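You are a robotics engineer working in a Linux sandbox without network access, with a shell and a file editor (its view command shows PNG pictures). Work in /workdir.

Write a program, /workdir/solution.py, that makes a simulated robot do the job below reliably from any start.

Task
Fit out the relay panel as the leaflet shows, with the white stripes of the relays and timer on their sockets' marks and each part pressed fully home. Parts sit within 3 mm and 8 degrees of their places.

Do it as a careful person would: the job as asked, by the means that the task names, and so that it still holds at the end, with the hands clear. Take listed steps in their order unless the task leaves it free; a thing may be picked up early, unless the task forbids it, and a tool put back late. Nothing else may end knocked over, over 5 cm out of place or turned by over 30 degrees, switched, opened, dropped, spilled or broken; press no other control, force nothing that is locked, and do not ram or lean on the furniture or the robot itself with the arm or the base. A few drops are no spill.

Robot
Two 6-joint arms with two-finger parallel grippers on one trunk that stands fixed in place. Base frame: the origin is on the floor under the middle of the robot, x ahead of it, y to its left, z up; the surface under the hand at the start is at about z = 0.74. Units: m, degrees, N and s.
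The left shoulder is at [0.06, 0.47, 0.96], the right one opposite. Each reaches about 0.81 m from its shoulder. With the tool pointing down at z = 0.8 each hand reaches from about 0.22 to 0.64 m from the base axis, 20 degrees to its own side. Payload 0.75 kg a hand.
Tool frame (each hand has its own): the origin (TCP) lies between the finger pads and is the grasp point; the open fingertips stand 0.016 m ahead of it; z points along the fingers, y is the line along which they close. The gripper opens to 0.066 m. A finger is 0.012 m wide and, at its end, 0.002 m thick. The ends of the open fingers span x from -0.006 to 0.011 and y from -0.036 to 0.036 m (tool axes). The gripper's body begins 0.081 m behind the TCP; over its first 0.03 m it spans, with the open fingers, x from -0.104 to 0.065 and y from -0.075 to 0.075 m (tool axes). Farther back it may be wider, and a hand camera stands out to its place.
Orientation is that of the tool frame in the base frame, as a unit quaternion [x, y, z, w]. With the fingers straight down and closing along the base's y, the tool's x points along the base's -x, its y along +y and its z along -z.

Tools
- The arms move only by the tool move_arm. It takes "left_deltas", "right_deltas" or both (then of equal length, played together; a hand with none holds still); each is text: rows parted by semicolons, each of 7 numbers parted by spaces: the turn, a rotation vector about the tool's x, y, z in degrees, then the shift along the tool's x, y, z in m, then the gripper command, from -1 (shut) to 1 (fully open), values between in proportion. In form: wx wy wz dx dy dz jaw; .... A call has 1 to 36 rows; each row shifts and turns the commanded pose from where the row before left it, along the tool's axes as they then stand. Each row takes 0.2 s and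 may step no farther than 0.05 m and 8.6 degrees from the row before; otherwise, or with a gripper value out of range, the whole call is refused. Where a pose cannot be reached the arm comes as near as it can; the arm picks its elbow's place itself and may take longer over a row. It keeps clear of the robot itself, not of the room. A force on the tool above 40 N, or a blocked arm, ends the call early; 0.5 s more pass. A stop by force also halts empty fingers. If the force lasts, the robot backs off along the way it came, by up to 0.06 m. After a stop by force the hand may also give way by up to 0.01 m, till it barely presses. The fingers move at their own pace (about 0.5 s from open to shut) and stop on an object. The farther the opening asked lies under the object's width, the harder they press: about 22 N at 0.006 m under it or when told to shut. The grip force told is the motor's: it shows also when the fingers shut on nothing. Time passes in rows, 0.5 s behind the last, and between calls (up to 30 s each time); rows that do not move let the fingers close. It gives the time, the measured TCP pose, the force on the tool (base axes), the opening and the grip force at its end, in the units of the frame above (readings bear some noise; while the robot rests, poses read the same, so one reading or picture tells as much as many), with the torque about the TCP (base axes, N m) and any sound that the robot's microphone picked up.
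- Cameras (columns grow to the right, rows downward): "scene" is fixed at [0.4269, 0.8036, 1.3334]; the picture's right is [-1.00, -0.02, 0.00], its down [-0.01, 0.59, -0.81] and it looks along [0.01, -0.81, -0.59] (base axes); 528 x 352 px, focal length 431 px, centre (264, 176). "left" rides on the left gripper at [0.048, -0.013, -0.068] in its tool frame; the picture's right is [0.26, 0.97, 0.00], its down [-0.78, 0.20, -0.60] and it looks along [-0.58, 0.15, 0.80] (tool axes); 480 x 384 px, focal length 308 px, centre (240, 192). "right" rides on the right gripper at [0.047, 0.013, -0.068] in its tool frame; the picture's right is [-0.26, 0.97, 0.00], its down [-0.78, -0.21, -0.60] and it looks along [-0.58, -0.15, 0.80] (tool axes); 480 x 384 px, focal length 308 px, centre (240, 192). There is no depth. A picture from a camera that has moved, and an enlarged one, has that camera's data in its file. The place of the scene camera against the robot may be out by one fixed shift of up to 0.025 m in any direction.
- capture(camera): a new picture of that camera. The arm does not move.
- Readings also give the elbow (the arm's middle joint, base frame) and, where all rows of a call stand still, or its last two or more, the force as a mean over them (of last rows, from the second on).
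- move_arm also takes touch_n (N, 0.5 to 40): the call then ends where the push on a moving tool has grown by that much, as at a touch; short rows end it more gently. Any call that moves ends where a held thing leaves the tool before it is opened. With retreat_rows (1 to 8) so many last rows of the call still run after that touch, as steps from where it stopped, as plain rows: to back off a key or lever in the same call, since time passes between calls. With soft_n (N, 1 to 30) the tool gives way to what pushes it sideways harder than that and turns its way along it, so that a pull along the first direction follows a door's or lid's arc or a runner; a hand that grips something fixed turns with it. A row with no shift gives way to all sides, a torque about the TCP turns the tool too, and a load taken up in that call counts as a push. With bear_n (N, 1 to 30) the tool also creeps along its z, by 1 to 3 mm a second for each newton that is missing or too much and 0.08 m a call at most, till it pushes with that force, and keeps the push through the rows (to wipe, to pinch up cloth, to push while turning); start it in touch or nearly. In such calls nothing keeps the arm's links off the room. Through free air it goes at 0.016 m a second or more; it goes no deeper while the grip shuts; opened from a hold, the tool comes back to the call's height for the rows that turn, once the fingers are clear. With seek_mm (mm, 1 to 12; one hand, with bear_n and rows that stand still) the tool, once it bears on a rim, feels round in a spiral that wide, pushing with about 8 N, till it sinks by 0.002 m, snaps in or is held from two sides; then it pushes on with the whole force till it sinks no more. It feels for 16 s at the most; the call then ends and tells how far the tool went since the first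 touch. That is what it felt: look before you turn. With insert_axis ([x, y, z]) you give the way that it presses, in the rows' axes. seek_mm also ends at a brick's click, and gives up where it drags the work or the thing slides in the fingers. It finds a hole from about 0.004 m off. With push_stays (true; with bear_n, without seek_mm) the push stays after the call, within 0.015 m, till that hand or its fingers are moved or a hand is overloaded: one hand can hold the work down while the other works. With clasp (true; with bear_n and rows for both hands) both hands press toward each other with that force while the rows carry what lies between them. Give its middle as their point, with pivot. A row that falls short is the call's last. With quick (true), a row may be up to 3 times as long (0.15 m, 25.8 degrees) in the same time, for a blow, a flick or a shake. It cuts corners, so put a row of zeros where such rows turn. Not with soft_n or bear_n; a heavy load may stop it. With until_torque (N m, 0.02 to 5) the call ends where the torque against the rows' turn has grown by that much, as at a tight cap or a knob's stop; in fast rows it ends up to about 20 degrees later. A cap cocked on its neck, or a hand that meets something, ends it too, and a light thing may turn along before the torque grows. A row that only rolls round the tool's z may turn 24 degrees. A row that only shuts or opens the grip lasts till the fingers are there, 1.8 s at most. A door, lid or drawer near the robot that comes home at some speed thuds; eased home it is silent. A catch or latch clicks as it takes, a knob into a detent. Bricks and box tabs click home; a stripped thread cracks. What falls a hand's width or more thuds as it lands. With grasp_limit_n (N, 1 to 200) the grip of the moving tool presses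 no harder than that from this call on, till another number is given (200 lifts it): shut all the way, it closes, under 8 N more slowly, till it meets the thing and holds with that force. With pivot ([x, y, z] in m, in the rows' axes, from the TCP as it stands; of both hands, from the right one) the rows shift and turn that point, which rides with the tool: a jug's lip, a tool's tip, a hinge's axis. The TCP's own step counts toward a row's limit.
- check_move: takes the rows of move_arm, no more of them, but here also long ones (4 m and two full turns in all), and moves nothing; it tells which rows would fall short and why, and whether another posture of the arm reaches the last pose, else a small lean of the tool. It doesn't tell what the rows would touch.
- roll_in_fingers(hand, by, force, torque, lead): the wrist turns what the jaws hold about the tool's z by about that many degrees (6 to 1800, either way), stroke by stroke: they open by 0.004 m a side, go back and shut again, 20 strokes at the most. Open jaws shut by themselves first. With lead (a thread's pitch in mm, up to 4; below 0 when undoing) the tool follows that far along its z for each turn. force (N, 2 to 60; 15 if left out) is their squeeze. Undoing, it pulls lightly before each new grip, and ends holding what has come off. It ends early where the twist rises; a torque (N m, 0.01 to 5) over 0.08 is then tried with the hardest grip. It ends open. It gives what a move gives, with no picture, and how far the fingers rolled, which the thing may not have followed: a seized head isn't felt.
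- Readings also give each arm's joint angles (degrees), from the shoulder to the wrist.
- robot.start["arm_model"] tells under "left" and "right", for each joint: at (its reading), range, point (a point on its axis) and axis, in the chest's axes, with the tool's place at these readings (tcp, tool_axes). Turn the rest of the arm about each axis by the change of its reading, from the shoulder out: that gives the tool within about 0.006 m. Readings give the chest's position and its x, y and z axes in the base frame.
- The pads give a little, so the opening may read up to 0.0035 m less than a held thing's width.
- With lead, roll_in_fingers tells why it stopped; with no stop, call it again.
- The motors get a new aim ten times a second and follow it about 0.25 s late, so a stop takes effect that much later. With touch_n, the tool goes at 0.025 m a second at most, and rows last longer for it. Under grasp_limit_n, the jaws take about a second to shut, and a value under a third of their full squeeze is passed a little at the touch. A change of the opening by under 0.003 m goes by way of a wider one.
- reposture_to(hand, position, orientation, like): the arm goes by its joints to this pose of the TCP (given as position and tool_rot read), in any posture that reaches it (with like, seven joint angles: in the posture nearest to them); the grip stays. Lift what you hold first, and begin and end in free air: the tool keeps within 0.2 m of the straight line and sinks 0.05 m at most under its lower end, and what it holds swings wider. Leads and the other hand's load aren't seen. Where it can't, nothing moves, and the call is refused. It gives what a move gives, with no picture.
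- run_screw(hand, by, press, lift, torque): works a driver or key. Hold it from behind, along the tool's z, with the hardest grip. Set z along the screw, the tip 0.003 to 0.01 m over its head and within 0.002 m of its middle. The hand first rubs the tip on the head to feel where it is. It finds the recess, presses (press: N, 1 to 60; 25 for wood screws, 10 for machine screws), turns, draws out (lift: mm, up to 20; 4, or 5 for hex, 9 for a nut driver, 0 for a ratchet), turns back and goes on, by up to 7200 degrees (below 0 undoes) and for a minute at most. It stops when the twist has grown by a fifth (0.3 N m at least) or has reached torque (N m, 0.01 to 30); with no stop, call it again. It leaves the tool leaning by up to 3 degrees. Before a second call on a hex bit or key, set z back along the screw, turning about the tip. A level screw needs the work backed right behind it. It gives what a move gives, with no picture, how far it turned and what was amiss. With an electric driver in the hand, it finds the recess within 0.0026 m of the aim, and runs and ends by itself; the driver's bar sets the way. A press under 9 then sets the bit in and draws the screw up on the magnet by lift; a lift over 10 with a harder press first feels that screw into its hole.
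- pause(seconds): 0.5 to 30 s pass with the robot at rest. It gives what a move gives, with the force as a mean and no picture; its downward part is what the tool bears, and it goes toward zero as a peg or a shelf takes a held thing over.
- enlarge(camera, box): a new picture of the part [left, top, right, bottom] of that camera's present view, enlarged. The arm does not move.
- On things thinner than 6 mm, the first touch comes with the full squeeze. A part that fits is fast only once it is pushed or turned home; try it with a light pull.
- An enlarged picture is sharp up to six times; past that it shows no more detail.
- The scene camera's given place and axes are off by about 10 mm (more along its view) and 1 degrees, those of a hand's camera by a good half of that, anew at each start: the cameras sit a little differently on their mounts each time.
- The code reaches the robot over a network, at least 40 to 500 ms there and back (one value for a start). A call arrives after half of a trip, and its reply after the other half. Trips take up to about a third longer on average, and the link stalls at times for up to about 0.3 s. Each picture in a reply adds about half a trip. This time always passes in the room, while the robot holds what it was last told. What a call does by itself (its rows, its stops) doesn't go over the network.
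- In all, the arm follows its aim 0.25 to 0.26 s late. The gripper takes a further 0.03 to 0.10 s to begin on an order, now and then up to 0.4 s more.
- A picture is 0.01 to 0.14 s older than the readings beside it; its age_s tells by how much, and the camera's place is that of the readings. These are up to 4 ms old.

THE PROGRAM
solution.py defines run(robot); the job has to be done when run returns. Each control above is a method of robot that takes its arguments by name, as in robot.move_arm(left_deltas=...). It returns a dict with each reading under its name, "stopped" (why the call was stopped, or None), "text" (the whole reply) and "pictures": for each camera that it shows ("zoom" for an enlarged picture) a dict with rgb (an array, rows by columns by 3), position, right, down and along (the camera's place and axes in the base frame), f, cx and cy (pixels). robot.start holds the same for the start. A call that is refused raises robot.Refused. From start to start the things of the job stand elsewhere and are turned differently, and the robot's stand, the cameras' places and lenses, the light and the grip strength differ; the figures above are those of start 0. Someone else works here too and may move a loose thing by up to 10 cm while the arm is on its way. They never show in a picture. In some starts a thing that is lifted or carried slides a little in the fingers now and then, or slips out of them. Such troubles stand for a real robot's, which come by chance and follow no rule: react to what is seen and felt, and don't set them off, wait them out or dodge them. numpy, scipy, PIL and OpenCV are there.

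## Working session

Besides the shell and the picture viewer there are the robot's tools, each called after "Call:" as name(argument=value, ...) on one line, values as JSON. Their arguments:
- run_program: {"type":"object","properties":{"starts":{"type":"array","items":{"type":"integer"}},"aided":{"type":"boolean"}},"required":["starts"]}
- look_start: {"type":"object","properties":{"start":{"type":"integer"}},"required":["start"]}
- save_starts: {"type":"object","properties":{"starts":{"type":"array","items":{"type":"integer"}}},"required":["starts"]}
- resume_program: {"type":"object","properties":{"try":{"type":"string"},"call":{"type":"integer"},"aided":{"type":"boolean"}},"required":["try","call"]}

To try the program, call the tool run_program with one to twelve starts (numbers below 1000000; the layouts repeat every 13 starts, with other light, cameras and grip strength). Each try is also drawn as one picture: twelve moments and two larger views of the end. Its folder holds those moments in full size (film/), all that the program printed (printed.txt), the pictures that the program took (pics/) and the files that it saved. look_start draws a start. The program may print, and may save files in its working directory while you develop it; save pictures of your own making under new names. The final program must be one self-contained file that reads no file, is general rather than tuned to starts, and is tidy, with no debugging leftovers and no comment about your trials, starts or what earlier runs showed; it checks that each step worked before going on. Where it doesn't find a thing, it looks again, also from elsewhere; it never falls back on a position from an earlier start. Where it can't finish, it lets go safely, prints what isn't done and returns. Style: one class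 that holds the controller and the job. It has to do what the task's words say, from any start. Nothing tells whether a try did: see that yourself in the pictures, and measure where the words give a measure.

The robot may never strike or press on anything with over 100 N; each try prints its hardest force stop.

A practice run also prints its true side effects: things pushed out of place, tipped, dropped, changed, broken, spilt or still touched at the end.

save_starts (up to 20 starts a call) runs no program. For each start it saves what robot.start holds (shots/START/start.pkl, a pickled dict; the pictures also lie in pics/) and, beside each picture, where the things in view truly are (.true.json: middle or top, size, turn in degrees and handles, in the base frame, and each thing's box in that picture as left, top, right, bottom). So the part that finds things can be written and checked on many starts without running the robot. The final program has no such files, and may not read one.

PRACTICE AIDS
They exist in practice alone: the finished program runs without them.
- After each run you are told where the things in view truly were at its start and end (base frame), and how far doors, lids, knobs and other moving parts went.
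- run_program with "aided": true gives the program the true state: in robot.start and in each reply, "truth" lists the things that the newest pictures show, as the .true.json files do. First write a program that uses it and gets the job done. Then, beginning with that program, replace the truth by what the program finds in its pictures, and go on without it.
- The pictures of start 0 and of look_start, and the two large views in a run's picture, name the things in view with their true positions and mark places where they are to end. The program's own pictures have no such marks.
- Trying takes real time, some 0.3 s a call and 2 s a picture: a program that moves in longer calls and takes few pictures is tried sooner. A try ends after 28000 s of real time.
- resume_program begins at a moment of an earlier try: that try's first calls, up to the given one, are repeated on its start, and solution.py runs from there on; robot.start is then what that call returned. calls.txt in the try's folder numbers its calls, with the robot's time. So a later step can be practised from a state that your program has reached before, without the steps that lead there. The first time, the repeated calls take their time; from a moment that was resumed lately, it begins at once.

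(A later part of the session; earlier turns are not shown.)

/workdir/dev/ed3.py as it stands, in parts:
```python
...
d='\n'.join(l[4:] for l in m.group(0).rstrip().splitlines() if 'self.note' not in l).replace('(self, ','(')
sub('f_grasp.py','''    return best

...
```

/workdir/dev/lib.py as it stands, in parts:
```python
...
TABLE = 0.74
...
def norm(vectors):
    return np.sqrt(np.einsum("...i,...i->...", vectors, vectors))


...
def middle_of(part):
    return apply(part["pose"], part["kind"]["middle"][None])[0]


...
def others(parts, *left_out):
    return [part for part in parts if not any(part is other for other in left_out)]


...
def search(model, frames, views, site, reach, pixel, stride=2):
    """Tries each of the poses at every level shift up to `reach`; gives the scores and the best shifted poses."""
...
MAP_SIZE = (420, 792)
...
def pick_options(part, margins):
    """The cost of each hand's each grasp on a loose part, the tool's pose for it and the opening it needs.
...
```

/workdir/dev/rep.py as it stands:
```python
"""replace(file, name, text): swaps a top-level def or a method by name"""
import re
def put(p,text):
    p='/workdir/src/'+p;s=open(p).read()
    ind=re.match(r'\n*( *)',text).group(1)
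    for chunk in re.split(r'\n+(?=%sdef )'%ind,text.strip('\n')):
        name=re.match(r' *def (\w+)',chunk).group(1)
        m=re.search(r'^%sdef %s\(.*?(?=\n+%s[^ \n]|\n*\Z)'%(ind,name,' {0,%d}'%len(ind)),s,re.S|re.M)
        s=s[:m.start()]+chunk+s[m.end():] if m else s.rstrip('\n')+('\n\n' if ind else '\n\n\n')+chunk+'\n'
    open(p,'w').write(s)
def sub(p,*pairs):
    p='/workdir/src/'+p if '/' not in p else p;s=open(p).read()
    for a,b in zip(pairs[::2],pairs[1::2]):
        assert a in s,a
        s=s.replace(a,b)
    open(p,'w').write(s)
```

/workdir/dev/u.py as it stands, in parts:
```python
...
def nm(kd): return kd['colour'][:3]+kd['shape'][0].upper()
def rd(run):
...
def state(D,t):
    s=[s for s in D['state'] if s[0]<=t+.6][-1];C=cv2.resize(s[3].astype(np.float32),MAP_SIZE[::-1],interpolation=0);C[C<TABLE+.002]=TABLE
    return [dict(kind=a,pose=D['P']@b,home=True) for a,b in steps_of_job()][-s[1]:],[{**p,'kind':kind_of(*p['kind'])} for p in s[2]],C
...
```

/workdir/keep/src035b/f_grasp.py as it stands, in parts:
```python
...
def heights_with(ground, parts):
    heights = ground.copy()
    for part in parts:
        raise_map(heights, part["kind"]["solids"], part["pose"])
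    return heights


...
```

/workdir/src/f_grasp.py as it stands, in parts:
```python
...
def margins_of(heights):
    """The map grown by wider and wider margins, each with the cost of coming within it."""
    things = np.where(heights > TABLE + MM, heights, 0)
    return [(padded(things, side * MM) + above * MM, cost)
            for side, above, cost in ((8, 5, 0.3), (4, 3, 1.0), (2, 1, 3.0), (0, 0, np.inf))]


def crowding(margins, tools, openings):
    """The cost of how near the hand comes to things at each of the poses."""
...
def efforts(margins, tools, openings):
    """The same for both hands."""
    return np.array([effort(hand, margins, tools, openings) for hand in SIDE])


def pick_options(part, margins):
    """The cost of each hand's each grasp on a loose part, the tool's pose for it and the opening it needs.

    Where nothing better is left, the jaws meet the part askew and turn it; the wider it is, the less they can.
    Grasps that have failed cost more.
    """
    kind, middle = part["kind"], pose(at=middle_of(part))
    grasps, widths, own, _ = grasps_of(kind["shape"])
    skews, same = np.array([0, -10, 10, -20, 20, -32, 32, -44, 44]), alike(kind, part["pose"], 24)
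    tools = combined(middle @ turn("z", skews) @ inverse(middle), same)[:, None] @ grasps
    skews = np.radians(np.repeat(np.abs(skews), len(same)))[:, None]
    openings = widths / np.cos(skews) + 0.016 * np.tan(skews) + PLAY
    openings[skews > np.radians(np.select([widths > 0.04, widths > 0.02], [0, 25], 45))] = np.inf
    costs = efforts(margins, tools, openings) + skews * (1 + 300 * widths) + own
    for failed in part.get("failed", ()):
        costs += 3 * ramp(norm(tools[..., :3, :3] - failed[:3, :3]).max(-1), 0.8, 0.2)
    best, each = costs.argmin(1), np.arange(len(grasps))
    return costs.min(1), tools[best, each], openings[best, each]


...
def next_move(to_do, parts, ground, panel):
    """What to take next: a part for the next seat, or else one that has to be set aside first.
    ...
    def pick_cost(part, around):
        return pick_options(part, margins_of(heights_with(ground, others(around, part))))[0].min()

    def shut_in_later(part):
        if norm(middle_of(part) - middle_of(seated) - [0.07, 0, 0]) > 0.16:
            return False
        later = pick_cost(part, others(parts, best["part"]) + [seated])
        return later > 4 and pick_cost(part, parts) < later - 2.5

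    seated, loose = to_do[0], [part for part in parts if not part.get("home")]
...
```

```bash
cd /workdir/dev && python3 - <<'E'
from rep import *
sub('f_grasp.py','''    costs = efforts(margins, tools, openings) + skews * (1 + 300 * widths) + own
''','''    costs = efforts(margins, tools, openings)
    shut = efforts(margins, tools, np.where(costs.min(0) < np.inf, widths, np.inf))
    costs = shut.clip(costs, costs + 5) + skews * (1 + 300 * widths) + own
''')
E
cat > t_l9.py <<'E'
exec(open('/workdir/dev/u.py').read())
cv2.setNumThreads(1)
import re
for run in sys.argv[2:]:
    D=rd(run);L=open('/workdir/runs/'+run+'/log.txt').read().splitlines()
    for l in L:
        w=l.split()
        if '==== MOVE' in l and re.search(sys.argv[1],l):
            to_do,parts,C=state(D,float(w[0]));t=time.time()
            m=next_move(to_do,parts,np.maximum(heights_with(D['fx'],[p for p in parts if p.get('home')]),C),D['P'])
            x=''
            if 'tool' in m:
                Hf=heights_with(np.full(MAP_SIZE,TABLE,np.float32),[p for p in parts if p.get('home')])
                x=(m['tool'][:3,2],m['tool'][:3,1],m['width'],crowding(margins_of(Hf),np.array([m['tool']]*2),np.array([m['opening'],m['width']])))
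            print(run,' '.join(w[:7]),'->',nm(m['part']['kind']),'%.2f'%m['cost'],m.get('hand'),*x,'%.1fs'%(time.time()-t),flush=True)
E
(python3 t_l9.py 'cover|blue plug' 038_start139 037_start126 > /tmp/a.txt &  python3 t_l9.py 'cover|blue plug' 036_start113 035_start100 > /tmp/b.txt; wait); cat /tmp/a.txt /tmp/b.txt
```

```text
038_start139 574 ==== MOVE grey cover 0.40 right -> bluP 8.20 right [ 0.24  0.48 -0.84] [-0.93  0.37 -0.05] 0.031 [0.3 0.3] 1.3s
038_start139 634 ==== MOVE grey cover 0.13 right -> greC 0.13 right [-0.2  -0.05 -0.98] [-0.21  0.98 -0.  ] 0.012 [0. 0.] 0.8s
038_start139 690 ==== MOVE grey cover 0.02 right -> greC 0.02 right [-0.07 -0.08 -0.99] [-0.71  0.71 -0.01] 0.012 [0. 0.] 0.5s
038_start139 876 ==== MOVE blue plug 5.24 right -> bluP 6.45 right [ 0.18  0.31 -0.94] [-0.93  0.37 -0.05] 0.031 [3. 3.] 0.5s
037_start126 592 ==== MOVE grey cover 0.40 right -> greC 0.40 right [ 0.36 -0.19 -0.91] [-0.46 -0.89 -0.  ] 0.012 [0. 0.] 0.9s
037_start126 653 ==== MOVE grey cover 0.12 right -> greC 0.12 right [-0.2  -0.04 -0.98] [-0.2   0.98 -0.  ] 0.012 [0. 0.] 0.6s
037_start126 707 ==== MOVE grey cover 0.02 right -> greC 0.02 right [-0.07 -0.09 -0.99] [-0.71  0.71 -0.01] 0.012 [0. 0.] 0.4s
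037_start126 895 ==== MOVE blue plug 4.50 right -> bluP 4.50 right [ 0.18  0.29 -0.94] [-0.93  0.35 -0.07] 0.031 [1. 1.] 0.5s
036_start113 910 ==== MOVE grey cover 0.41 right -> bluP 8.83 right [ 0.25  0.49 -0.83] [-0.93  0.36 -0.07] 0.031 [1. 1.] 1.0s
036_start113 968 ==== MOVE grey cover 0.12 right -> greC 0.12 right [-0.2  -0.04 -0.98] [-0.21  0.98 -0.  ] 0.012 [0. 0.] 0.6s
036_start113 1027 ==== MOVE grey cover 0.02 right -> greC 0.02 right [-0.07 -0.08 -0.99] [-0.71  0.7  -0.  ] 0.012 [0. 0.] 0.4s
036_start113 1211 ==== MOVE blue plug 5.87 right -> bluP 6.44 right [ 0.13  0.35 -0.93] [-0.98  0.19 -0.07] 0.031 [1. 1.] 0.4s
035_start100 1148 ==== MOVE grey cover 0.41 right -> bluP 8.41 right [ 0.21  0.4  -0.89] [ 0.93 -0.36  0.06] 0.031 [0.3 1. ] 0.7s
035_start100 1215 ==== MOVE grey cover 0.13 right -> greC 0.13 right [-0.16 -0.13 -0.98] [-0.71  0.7   0.02] 0.012 [0. 0.] 0.4s
035_start100 1596 ==== MOVE grey cover 0.03 right -> greC 0.03 right [ 0.1   0.02 -0.99] [-0.26  0.97 -0.01] 0.012 [0. 0.] 0.3s
035_start100 1807 ==== MOVE blue plug 5.90 right -> bluP 6.21 right [ 0.2   0.31 -0.93] [-0.93  0.36 -0.08] 0.031 [3. 3.] 0.3s
```

```bash
cd /workdir/dev && cat > t_later.py <<'E'
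exec(open('/workdir/dev/u.py').read())
cv2.setNumThreads(1)
import re
for d in sorted(glob.glob('/workdir/runs/'+sys.argv[1])):
    run=d.split('/')[-1];D=rd(run);L=open(d+'/log.txt').read().splitlines();done=set()
    for l in L:
        w=l.split()
        if '==== MOVE' in l:
            to_do,parts,C=state(D,float(w[0]))
            if len(to_do) in done: continue
            done.add(len(to_do));seated=to_do[0]
            if seated['kind']['shape']!='cover': continue
            ground=np.maximum(heights_with(D['fx'],[p for p in parts if p.get('home')]),C)
            pc=lambda part,around:pick_options(part,margins_of(heights_with(ground,others(around,part))))[0].min()
            for p in parts:
                if p.get('home') or norm(middle_of(p)-middle_of(seated)-[.07,0,0])>.16: continue
                a,b=pc(p,parts+[seated]),pc(p,parts)
                if a-b>.25: print(run,w[0],len(to_do),nm(p['kind']),'later %.2f now %.2f'%(a,b),'dist %.0f'%(1e3*norm(middle_of(p)-middle_of(seated))),flush=True)
E
(python3 t_later.py '037_*' > /tmp/a.txt &  python3 t_later.py '038_*' > /tmp/b.txt; wait); cat /tmp/a.txt /tmp/b.txt
```

```text
037_start126 592 11 bluP later 2.89 now 1.87 dist 60
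037_start129 743 11 bluP later 0.51 now 0.20 dist 47
038_start139 574 11 bluP later 4.84 now 1.89 dist 62
038_start142 640 11 bluP later 0.51 now 0.20 dist 47/workdir/dev/t_later.py:18: RuntimeWarning: invalid value encountered in scalar subtract
  if a-b>.25: print(run,w[0],len(to_do),nm(p['kind']),'later %.2f now %.2f'%(a,b),'dist %.0f'%(1e3*norm(middle_of(p)-middle_of(seated))),flush=True)
/workdir/dev/t_later.py:18: RuntimeWarning: invalid value encountered in scalar subtract
  if a-b>.25: print(run,w[0],len(to_do),nm(p['kind']),'later %.2f now %.2f'%(a,b),'dist %.0f'%(1e3*norm(middle_of(p)-middle_of(seated))),flush=True)
```

```bash
cd /workdir/dev && python3 - <<'E'
from rep import *
sub('f_grasp.py','''        return later > 4 and pick_cost(part, parts) < later - 2.5
''','''        bearable = 0.6 if seated["kind"]["shape"] == "cover" else 2.5  # a cover comes loose at a light knock
        return later > bearable + 1.5 and pick_cost(part, parts) < later - bearable
''','''    Grasps that have failed cost more.
''','''    The fingers need room both open and shut. Grasps that have failed cost more.
''')
E
python3 t_l9.py 'cover' 037_start126; cd .. && python3 dev/final.py && sed -n 1,340p solution.py
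```

```text
037_start126 592 ==== MOVE grey cover 0.40 right -> bluP 8.18 right [ 0.24  0.47 -0.85] [-0.93  0.35 -0.07] 0.031 [0.3 0.3] 1.0s
037_start126 653 ==== MOVE grey cover 0.12 right -> greC 0.12 right [-0.2  -0.04 -0.98] [-0.2   0.98 -0.  ] 0.012 [0. 0.] 0.6s
037_start126 707 ==== MOVE grey cover 0.02 right -> greC 0.02 right [-0.07 -0.09 -0.99] [-0.71  0.71 -0.01] 0.012 [0. 0.] 0.4s
unused var search score
unused var cast_votes tally
unused def __init__
undefined set() 2257 lines
"""Fits out the relay panel: fuses, fuse covers, link plugs, then relays and timer.

Things are found by fitting simple solid models to the hand cameras' pictures, and the panel itself serves as the
target on which the arms are calibrated. Each part is gripped, set down and gripped anew if need be, measured in the
fingers, felt into its seat and pushed till it snaps. It counts as fitted once it is also seen to be home.

A kind is what is known of one sort of part. A part is a kind at a pose. A view is a picture with its camera's pose.
Lengths are in metres, but the models are written in millimetres.
"""
import contextlib
import functools

import cv2
import numpy as np
from scipy import ndimage
from scipy.spatial.transform import Rotation

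MM = 0.001
TABLE = 0.74
UP = np.array([0.0, 0.0, 1.0])


# ---------------------------------------------------------------- poses

def pose(rot=np.eye(3), at=(0, 0, 0)):
    """4 x 4 pose; takes stacks of rotations and places as well."""
    rot, at = np.asarray(rot, float), np.asarray(at, float)
    out = np.zeros(np.broadcast_shapes(rot.shape[:-2], at.shape[:-1]) + (4, 4))
    out[..., :3, :3], out[..., :3, 3], out[..., 3, 3] = rot, at, 1
    return out


def shift(x=0.0, y=0.0, z=0.0):
    return pose(at=np.stack(np.broadcast_arrays(x, y, z), -1))


def spin(vector):
    vector = np.asarray(vector, float)
    return Rotation.from_rotvec(vector.reshape(-1, 3)).as_matrix().reshape(vector.shape + (3,))


def turn(axis, degrees):
    angle = np.radians(degrees)
    a, b = {"x": (1, 2), "y": (2, 0), "z": (0, 1)}[axis]
    out = np.tile(np.eye(4), np.shape(angle) + (1, 1))
    out[..., a, a] = out[..., b, b] = np.cos(angle)
    out[..., b, a], out[..., a, b] = np.sin(angle), -np.sin(angle)
    return out


def rotvec(rot):
    return Rotation.from_matrix(rot[..., :3, :3]).as_rotvec()


def inverse(frame):
    rot = np.swapaxes(frame[..., :3, :3], -1, -2)
    return pose(rot, -(rot @ frame[..., :3, 3:])[..., 0])


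def apply(frame, points):
    return points @ np.swapaxes(frame[..., :3, :3], -1, -2) + frame[..., None, :3, 3]


def combined(*stacks):
    """Every product of one pose from each stack."""
    return functools.reduce(lambda a, b: (a.reshape(-1, 1, 4, 4) @ b).reshape(-1, 4, 4), stacks)


def nudge(step):
    """The small motion given by a shift and a rotation vector."""
    return pose(spin(step[..., 3:]), step[..., :3])


def offset(a, b):
    """The step that nudges pose a into pose b, in a's axes."""
    step = inverse(a) @ b
    return np.concatenate([step[..., :3, 3], rotvec(step)], -1)


def carried(frame):
    """Matrix that rewrites a nudge in the frame's axes as one in its parent's."""
    rot = frame[:3, :3]
    return np.block([[rot, np.cross(frame[:3, 3], rot.T).T], [np.zeros((3, 3)), rot]])


def norm(vectors):
    return np.sqrt(np.einsum("...i,...i->...", vectors, vectors))


def unit(vectors):
    return vectors / np.maximum(norm(vectors), 1e-12)[..., None]


def stiffness(mm, degrees):
    """Information matrix of a pose known to so many millimetres and degrees."""
    return np.diag(np.r_[np.broadcast_to(mm, 3) * MM, np.radians(np.broadcast_to(degrees, 3))] ** -2.0)


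# ---------------------------------------------------------------- solid models

def prism(outline, z0, z1, colour, frame=np.eye(4)):
    """Convex solid: the rings of corners at its two ends, and its colour."""
    rings = [np.c_[outline, np.full(len(outline), z)] * MM for z in (z0, z1)]
    return apply(frame, np.array(rings)), colour


def block(x, y, long, wide, z0, z1, colour, radius=0.0):
    steps = (0, 45, 90) if radius else (0,)
    outline = [(x + sx * (long / 2 - radius) + radius * np.cos(np.radians(90 * k + a)),
                y + sy * (wide / 2 - radius) + radius * np.sin(np.radians(90 * k + a)))
               for k, (sx, sy) in enumerate(((1, 1), (-1, 1), (-1, -1), (1, -1))) for a in steps]
    return prism(outline, z0, z1, colour)


def rod(x, y, radius, z0, z1, colour, frame=np.eye(4), sides=16):
    angles = np.arange(sides) * 2 * np.pi / sides
    return prism(np.c_[x + radius * np.cos(angles), y + radius * np.sin(angles)], z0, z1, colour, frame)


def facets(rings):
    """Normals of a solid's sides and two ends, and a point on each."""
    low, high = rings
    sides = unit(np.cross(np.roll(low, -1, 0) - high, np.roll(high, -1, 0) - low))
    ends = [unit(np.cross(ring, np.roll(ring, -1, 0)).sum(0)) for ring in (low[::-1], high)]
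    return np.vstack([sides, ends]), np.vstack([low, low[:1], high[:1]])


def edges_of(rings):
    """Both ends of each edge and the normals of the two faces that meet in it.

    A solid thinner than 0.3 mm is a print on a surface: it has its outline only.
    """
    low, high = rings
    normals = facets(rings)[0]
    sides, bottom, top = normals[:-2], normals[[-2] * len(low)], normals[[-1] * len(low)]
    if norm(high[0] - low[0]) < 0.3 * MM:
        return np.stack([high, np.roll(high, -1, 0), top, top], 1)
    return np.concatenate([np.stack([high, np.roll(high, -1, 0), top, sides], 1),
                           np.stack([low, np.roll(low, -1, 0), bottom, sides], 1),
                           np.stack([low, high, sides, np.roll(sides, 1, 0)], 1)])


def make_model(solids, spacing):
    """Samples the edges and faces of the solids about every `spacing` mm."""
    spacing *= MM
    random = np.random.default_rng(0)
    edges = np.concatenate([edges_of(rings) for rings, _ in solids])
    lengths = norm(edges[:, 1] - edges[:, 0])
    ends = np.cumsum(lengths)
    along = np.arange(spacing / 2, ends[-1], spacing)
    index = np.searchsorted(ends, along)
    share = (ends[index] - along) / lengths[index]
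    a, b, first, second = edges[index].transpose(1, 0, 2)
    bend = (first * second).sum(1)
    spots, spot_normals, colours, hulls = [], [], [], []
    for rings, colour in solids:
        low, high = rings
        normals, anchors = facets(rings)
        if norm(high[0] - low[0]) >= 0.3 * MM or len(low) == 4:
            middle = rings.mean((0, 1))
            hulls.append((normals, (normals * anchors).sum(1), middle, norm(rings - middle).max()))
        faces = [np.array([low[k - 1], low[k], high[k], high[k - 1]]) for k in np.roll(range(len(low)), -1)]
        for face, normal in zip(faces + [low, high], normals):
            for p, q in zip(face[1:-1] - face[0], face[2:] - face[0]):
                count = int(norm(np.cross(p, q)) / 2 / (2 * spacing) ** 2 + random.random())
                mix = (random.random(2) + np.arange(count)[:, None] * [0.7549, 0.5698]) % 1
                mix = np.where(mix.sum(1, keepdims=True) > 1, 1 - mix, mix)
                spots += list(face[0] + mix @ [p, q])
                spot_normals += [normal] * count
                colours += [colour] * count
    spots, spot_normals, colours = np.array(spots), np.array(spot_normals), np.array(colours)
    bare = np.all([((spots + spot_normals * 1e-4) @ hull[0].T > hull[1]).any(1) for hull in hulls], 0)
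    corners = np.concatenate([rings.reshape(-1, 3) for rings, _ in solids])
    return {"points": b + (a - b) * share[:, None], "tangents": unit(b - a), "normals": np.array([first, second]),
            "crease": (bend < 0.5) | (bend > 0.9999), "hulls": hulls, "corners": corners,
            "spots": spots[bare], "spot_normals": spot_normals[bare], "colours": colours[bare]}


def hidden(model, eye, points, skin=-0.05 * MM):
    """Which of the points the model hides from the eye; all in the model's frame."""
    out = np.zeros(len(points), bool)
    rays = eye - points
    towards = unit(rays)
    for normals, levels, middle, radius in model["hulls"]:
        distance = max(norm(eye - middle), radius)
        near = np.flatnonzero(towards @ (eye - middle) >= np.sqrt(distance ** 2 - radius ** 2))
        rate = normals @ rays[near].T
        when = ((levels + skin)[:, None] - normals @ points[near].T) / np.where(np.abs(rate) < 1e-9, 1e-9, rate)
        out[near] |= np.where(rate > -1e-9, when, 1).min(0) > np.where(rate <= -1e-9, when, 0).max(0)
    return out


def outlined(model, eye):
    """Which edge points would show from the eye if nothing stood in front of them."""
    first, second = ((normal * (eye - model["points"])).sum(-1) > 0 for normal in model["normals"])
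    return (first ^ second) | (first & second & model["crease"])


def visible_edges(model, eye):
    index = np.flatnonzero(outlined(model, eye))
    return index[~hidden(model, eye, model["points"][index])]


# ---------------------------------------------------------------- the things of the job
# The panel's x points away from the robot. A part's frame is that of its seat on the panel.

ALONG_X = turn("y", 90)
FUSE_SEATS = [(-42, 102), (-42, 62), (-42, 22)]
PLUG_SEATS = {"red": (-18, -36), "yellow": (-18, -96), "blue": (-62, -36), "black": (-62, -96)}
RELAY_SEATS = [(50, 93), (50, 31), (50, -31), (50, -93)]
RELAY_RESTS = [(x, y) for x in (-61, 5) for y in (202, 268)]
PLUG_RESTS = [(80, y) for y in (174, 218, 262, 306)]
HOLDER_TOP = 17
ENTRY = {"fuse": 12.6 * MM, "cover": 19 * MM, "plug": 14.5 * MM, "relay": 12.5 * MM}


def panel_solids():
    solids = [block(0, 0, 176, 262, 0, 6.8, "white", 3)]
    solids += [rod(81 * a, 124 * b, 3.4, 6.8, 8, "steel") for a in (-1, 1) for b in (-1, 1)]
    for x, y in RELAY_SEATS:
        solids += [block(x, y, 58, 46.2, 7, 15, "black"), block(x, y, 34.6, 33, 15, 24.2, "black", 1.5),
                   block(x - 14.7, y, 5.9, 7.7, 24.2, 24.4, "white"), rod(x, y, 4.1, 24.2, 24.3, "black")]
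        for side in (-1, 1):
            solids += [block(x + side * 23.1, y + end, 11.7, 1.6, 15, 18.5, "black") for end in (-22.4, 22.4)]
            solids += [rod(x + side * 23.2, y + 11.13 * (k - 1.5), 2.9, 17.1, 17.2, "steel") for k in range(4)]
    for x, y in FUSE_SEATS:
        solids.append(block(x, y, 71.6, 35.7, 7, 17, "black"))
        for side in (-1, 1):
            solids += [block(x + side * 21, y, 8.9, 13.9, 17, 21.7, "brass"),
                       block(x + side * 27.9, y, 1.9, 11.8, 17, 33.8, "black")]
            solids += [block(x + side * 21, y + jaw, 8.9, 3.1, 17, 34.2, "brass") for jaw in (-9.3, 9.3)]
    for colour, (x, y) in PLUG_SEATS.items():
        solids.append(block(x, y, 19.8, 39.8, 7, 24.6, colour, 2))
        for pin in (-9.5, 9.5):
            solids += [rod(x, y + pin, 3.3, 24.9, 25, "brass"), rod(x, y + pin, 1.95, 25, 25.1, "black")]
    return solids


def holder_solids():
    """The wooden holders that are screwed down beside the panel."""
    solids = [block(-28, 235, 124, 124, 0, HOLDER_TOP, "wood"), block(80, 240, 44, 164, 0, HOLDER_TOP, "wood"),
              block(-60, -240, 44, 128, 0, 6.3, "wood")]
    solids += [rod(x, y, 11.8, HOLDER_TOP, HOLDER_TOP + 0.1, "clear") for x, y in RELAY_RESTS]
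    solids += [block(x, y, 25.6, 5.6, HOLDER_TOP, HOLDER_TOP + 0.1, "black") for x, y in PLUG_RESTS]
    return solids + [block(-60 + x, -240 + y + side, 6.4, 2, 6.3, 12, "wood")
                     for x in (-18, 18) for y in (-46, 0, 46) for side in (-9, 9)]


def fuse_solids(colour):
    return [rod(0, 0, 6.85, -15.6, 15.6, colour, ALONG_X), rod(0, 0, 7.18, 15.6, 25.35, "steel", ALONG_X),
            rod(0, 0, 7.18, -25.35, -15.6, "steel", ALONG_X)]


def cover_solids(colour):
    return [block(0, 0, 64, 27.9, 0, 23.3, colour), block(0, 0, 30, 12, 23.3, 35.3, colour, 2.5),
            block(0, 0, 30, 12, 35.3, 35.4, "white", 2.5)]


def plug_solids(colour):
    return [block(0, 0, 13, 31, 0, 22.1, colour, 2.5),
            block(0, 0, 1.6, 19, 22.1, 22.2, "black" if colour == "yellow" else "white"),
            rod(0, -9.5, 1.9, -15.3, 0, "steel", sides=8), rod(0, 9.5, 1.9, -15.3, 0, "steel", sides=8)]


def relay_solids(colour):
    """A relay, or with a grey case the timer. The pins come last."""
    stripe = np.array([(0.3, -3.55), (50.8, -3.55), (50.8, 3.55), (0.3, 3.55)])
    solids = [block(0, 0, 32.8, 32.8, 0, 5.1, "black", 2),
              block(0, 0, 32.7, 32.7, 5.1, 49.2, "clear" if colour == "blue" else colour, 1.5),
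              block(0, 0, 32.8, 32.8, 49.2, 50.8, colour, 1.5), block(-12.2, 0, 9.3, 7.1, 50.8, 51, "white"),
              prism(stripe, 16.6, 16.8, "steel", turn("y", -90)), rod(0, 0, 3.85, -12.8, 0, "black", sides=8)]
    if colour == "grey":
        solids.append(rod(3.8, 0, 9.2, 50.8, 55, "black"))
    return solids + [rod(8.6 * np.cos(angle), 8.6 * np.sin(angle), 1.35, -10.8, 0, "steel", sides=6)
                     for angle in np.radians(np.arange(22.5, 360, 45))]


def finger_solids(opening):
    """The tapering ends of the two fingers and then their shafts, in the tool's frame."""
    def ring(x0, x1, y0, y1, z):
        return [(x0, y0, z), (x1, y0, z), (x1, y1, z), (x0, y1, z)]

    rings = np.array([ring(-29, 28, 4.3, 29, -50), ring(-17.8, 16.7, 4.3, 21.2, -28), ring(-2, 8, 0, 1.75, 16)])
    rings = rings * MM + [0, opening / 2, 0]
    return [(piece, "black") for pair in (rings[1:], rings[:2]) for piece in (pair, pair[:, ::-1] * [1, -1, 1])]


STATION = panel_solids() + holder_solids()
SHAPES = {"fuse": fuse_solids, "cover": cover_solids, "plug": plug_solids, "relay": relay_solids}


@functools.cache
def rough_panel():
    model = make_model(panel_solids(), 9)
    open_above = ~hidden(model, 9 * UP, model["spots"] + model["spot_normals"] * 1e-4)
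    return {**model, **{name: model[name][open_above] for name in ("spots", "spot_normals", "colours")}}


@functools.cache
def kind_of(shape, colour):
    """What is known of one kind of part."""
    solids = SHAPES[shape](colour)
    fine = make_model(solids, 1.2)
    return {"shape": shape, "colour": colour, "solids": solids, "fine": fine,
            "rough": make_model(solids[:-8] if shape == "relay" else solids, 3),
            "middle": (fine["corners"].min(0) + fine["corners"].max(0)) / 2}


def name_of(kind):
    name = f"{kind['colour']} {kind['shape']}"
    return {"grey cover": "fuse cover", "grey relay": "timer"}.get(name, name)


def steps_of_job():
    """The kinds of part and their seats on the panel, in the leaflet's order."""
    steps = [("fuse", colour, at, 29) for colour, at in zip(("green", "green", "red"), FUSE_SEATS)]
    steps += [("cover", "grey", at, 17) for at in FUSE_SEATS]
    steps += [("plug", colour, at, 26.3) for colour, at in PLUG_SEATS.items()]
    steps += [("relay", colour, at, 25.3) for colour, at in zip(("blue", "orange", "blue", "grey"), RELAY_SEATS)]
    return [(kind_of(shape, colour), shift(x * MM, y * MM, z * MM)) for shape, colour, (x, y), z in steps]


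def middle_of(part):
    return apply(part["pose"], part["kind"]["middle"][None])[0]


def bodies(parts):
    return [(part["kind"]["solids"], part["pose"]) for part in parts]


def others(parts, *left_out):
    return [part for part in parts if not any(part is other for other in left_out)]


def lacking(parts):
    """The kinds of which the job needs more than these parts."""
    needed = [kind for kind, _ in steps_of_job()]
    return [kind for kind in {id(kind): kind for kind in needed}.values()
            if sum(part["kind"] is kind for part in parts) < sum(other is kind for other in needed)]
```

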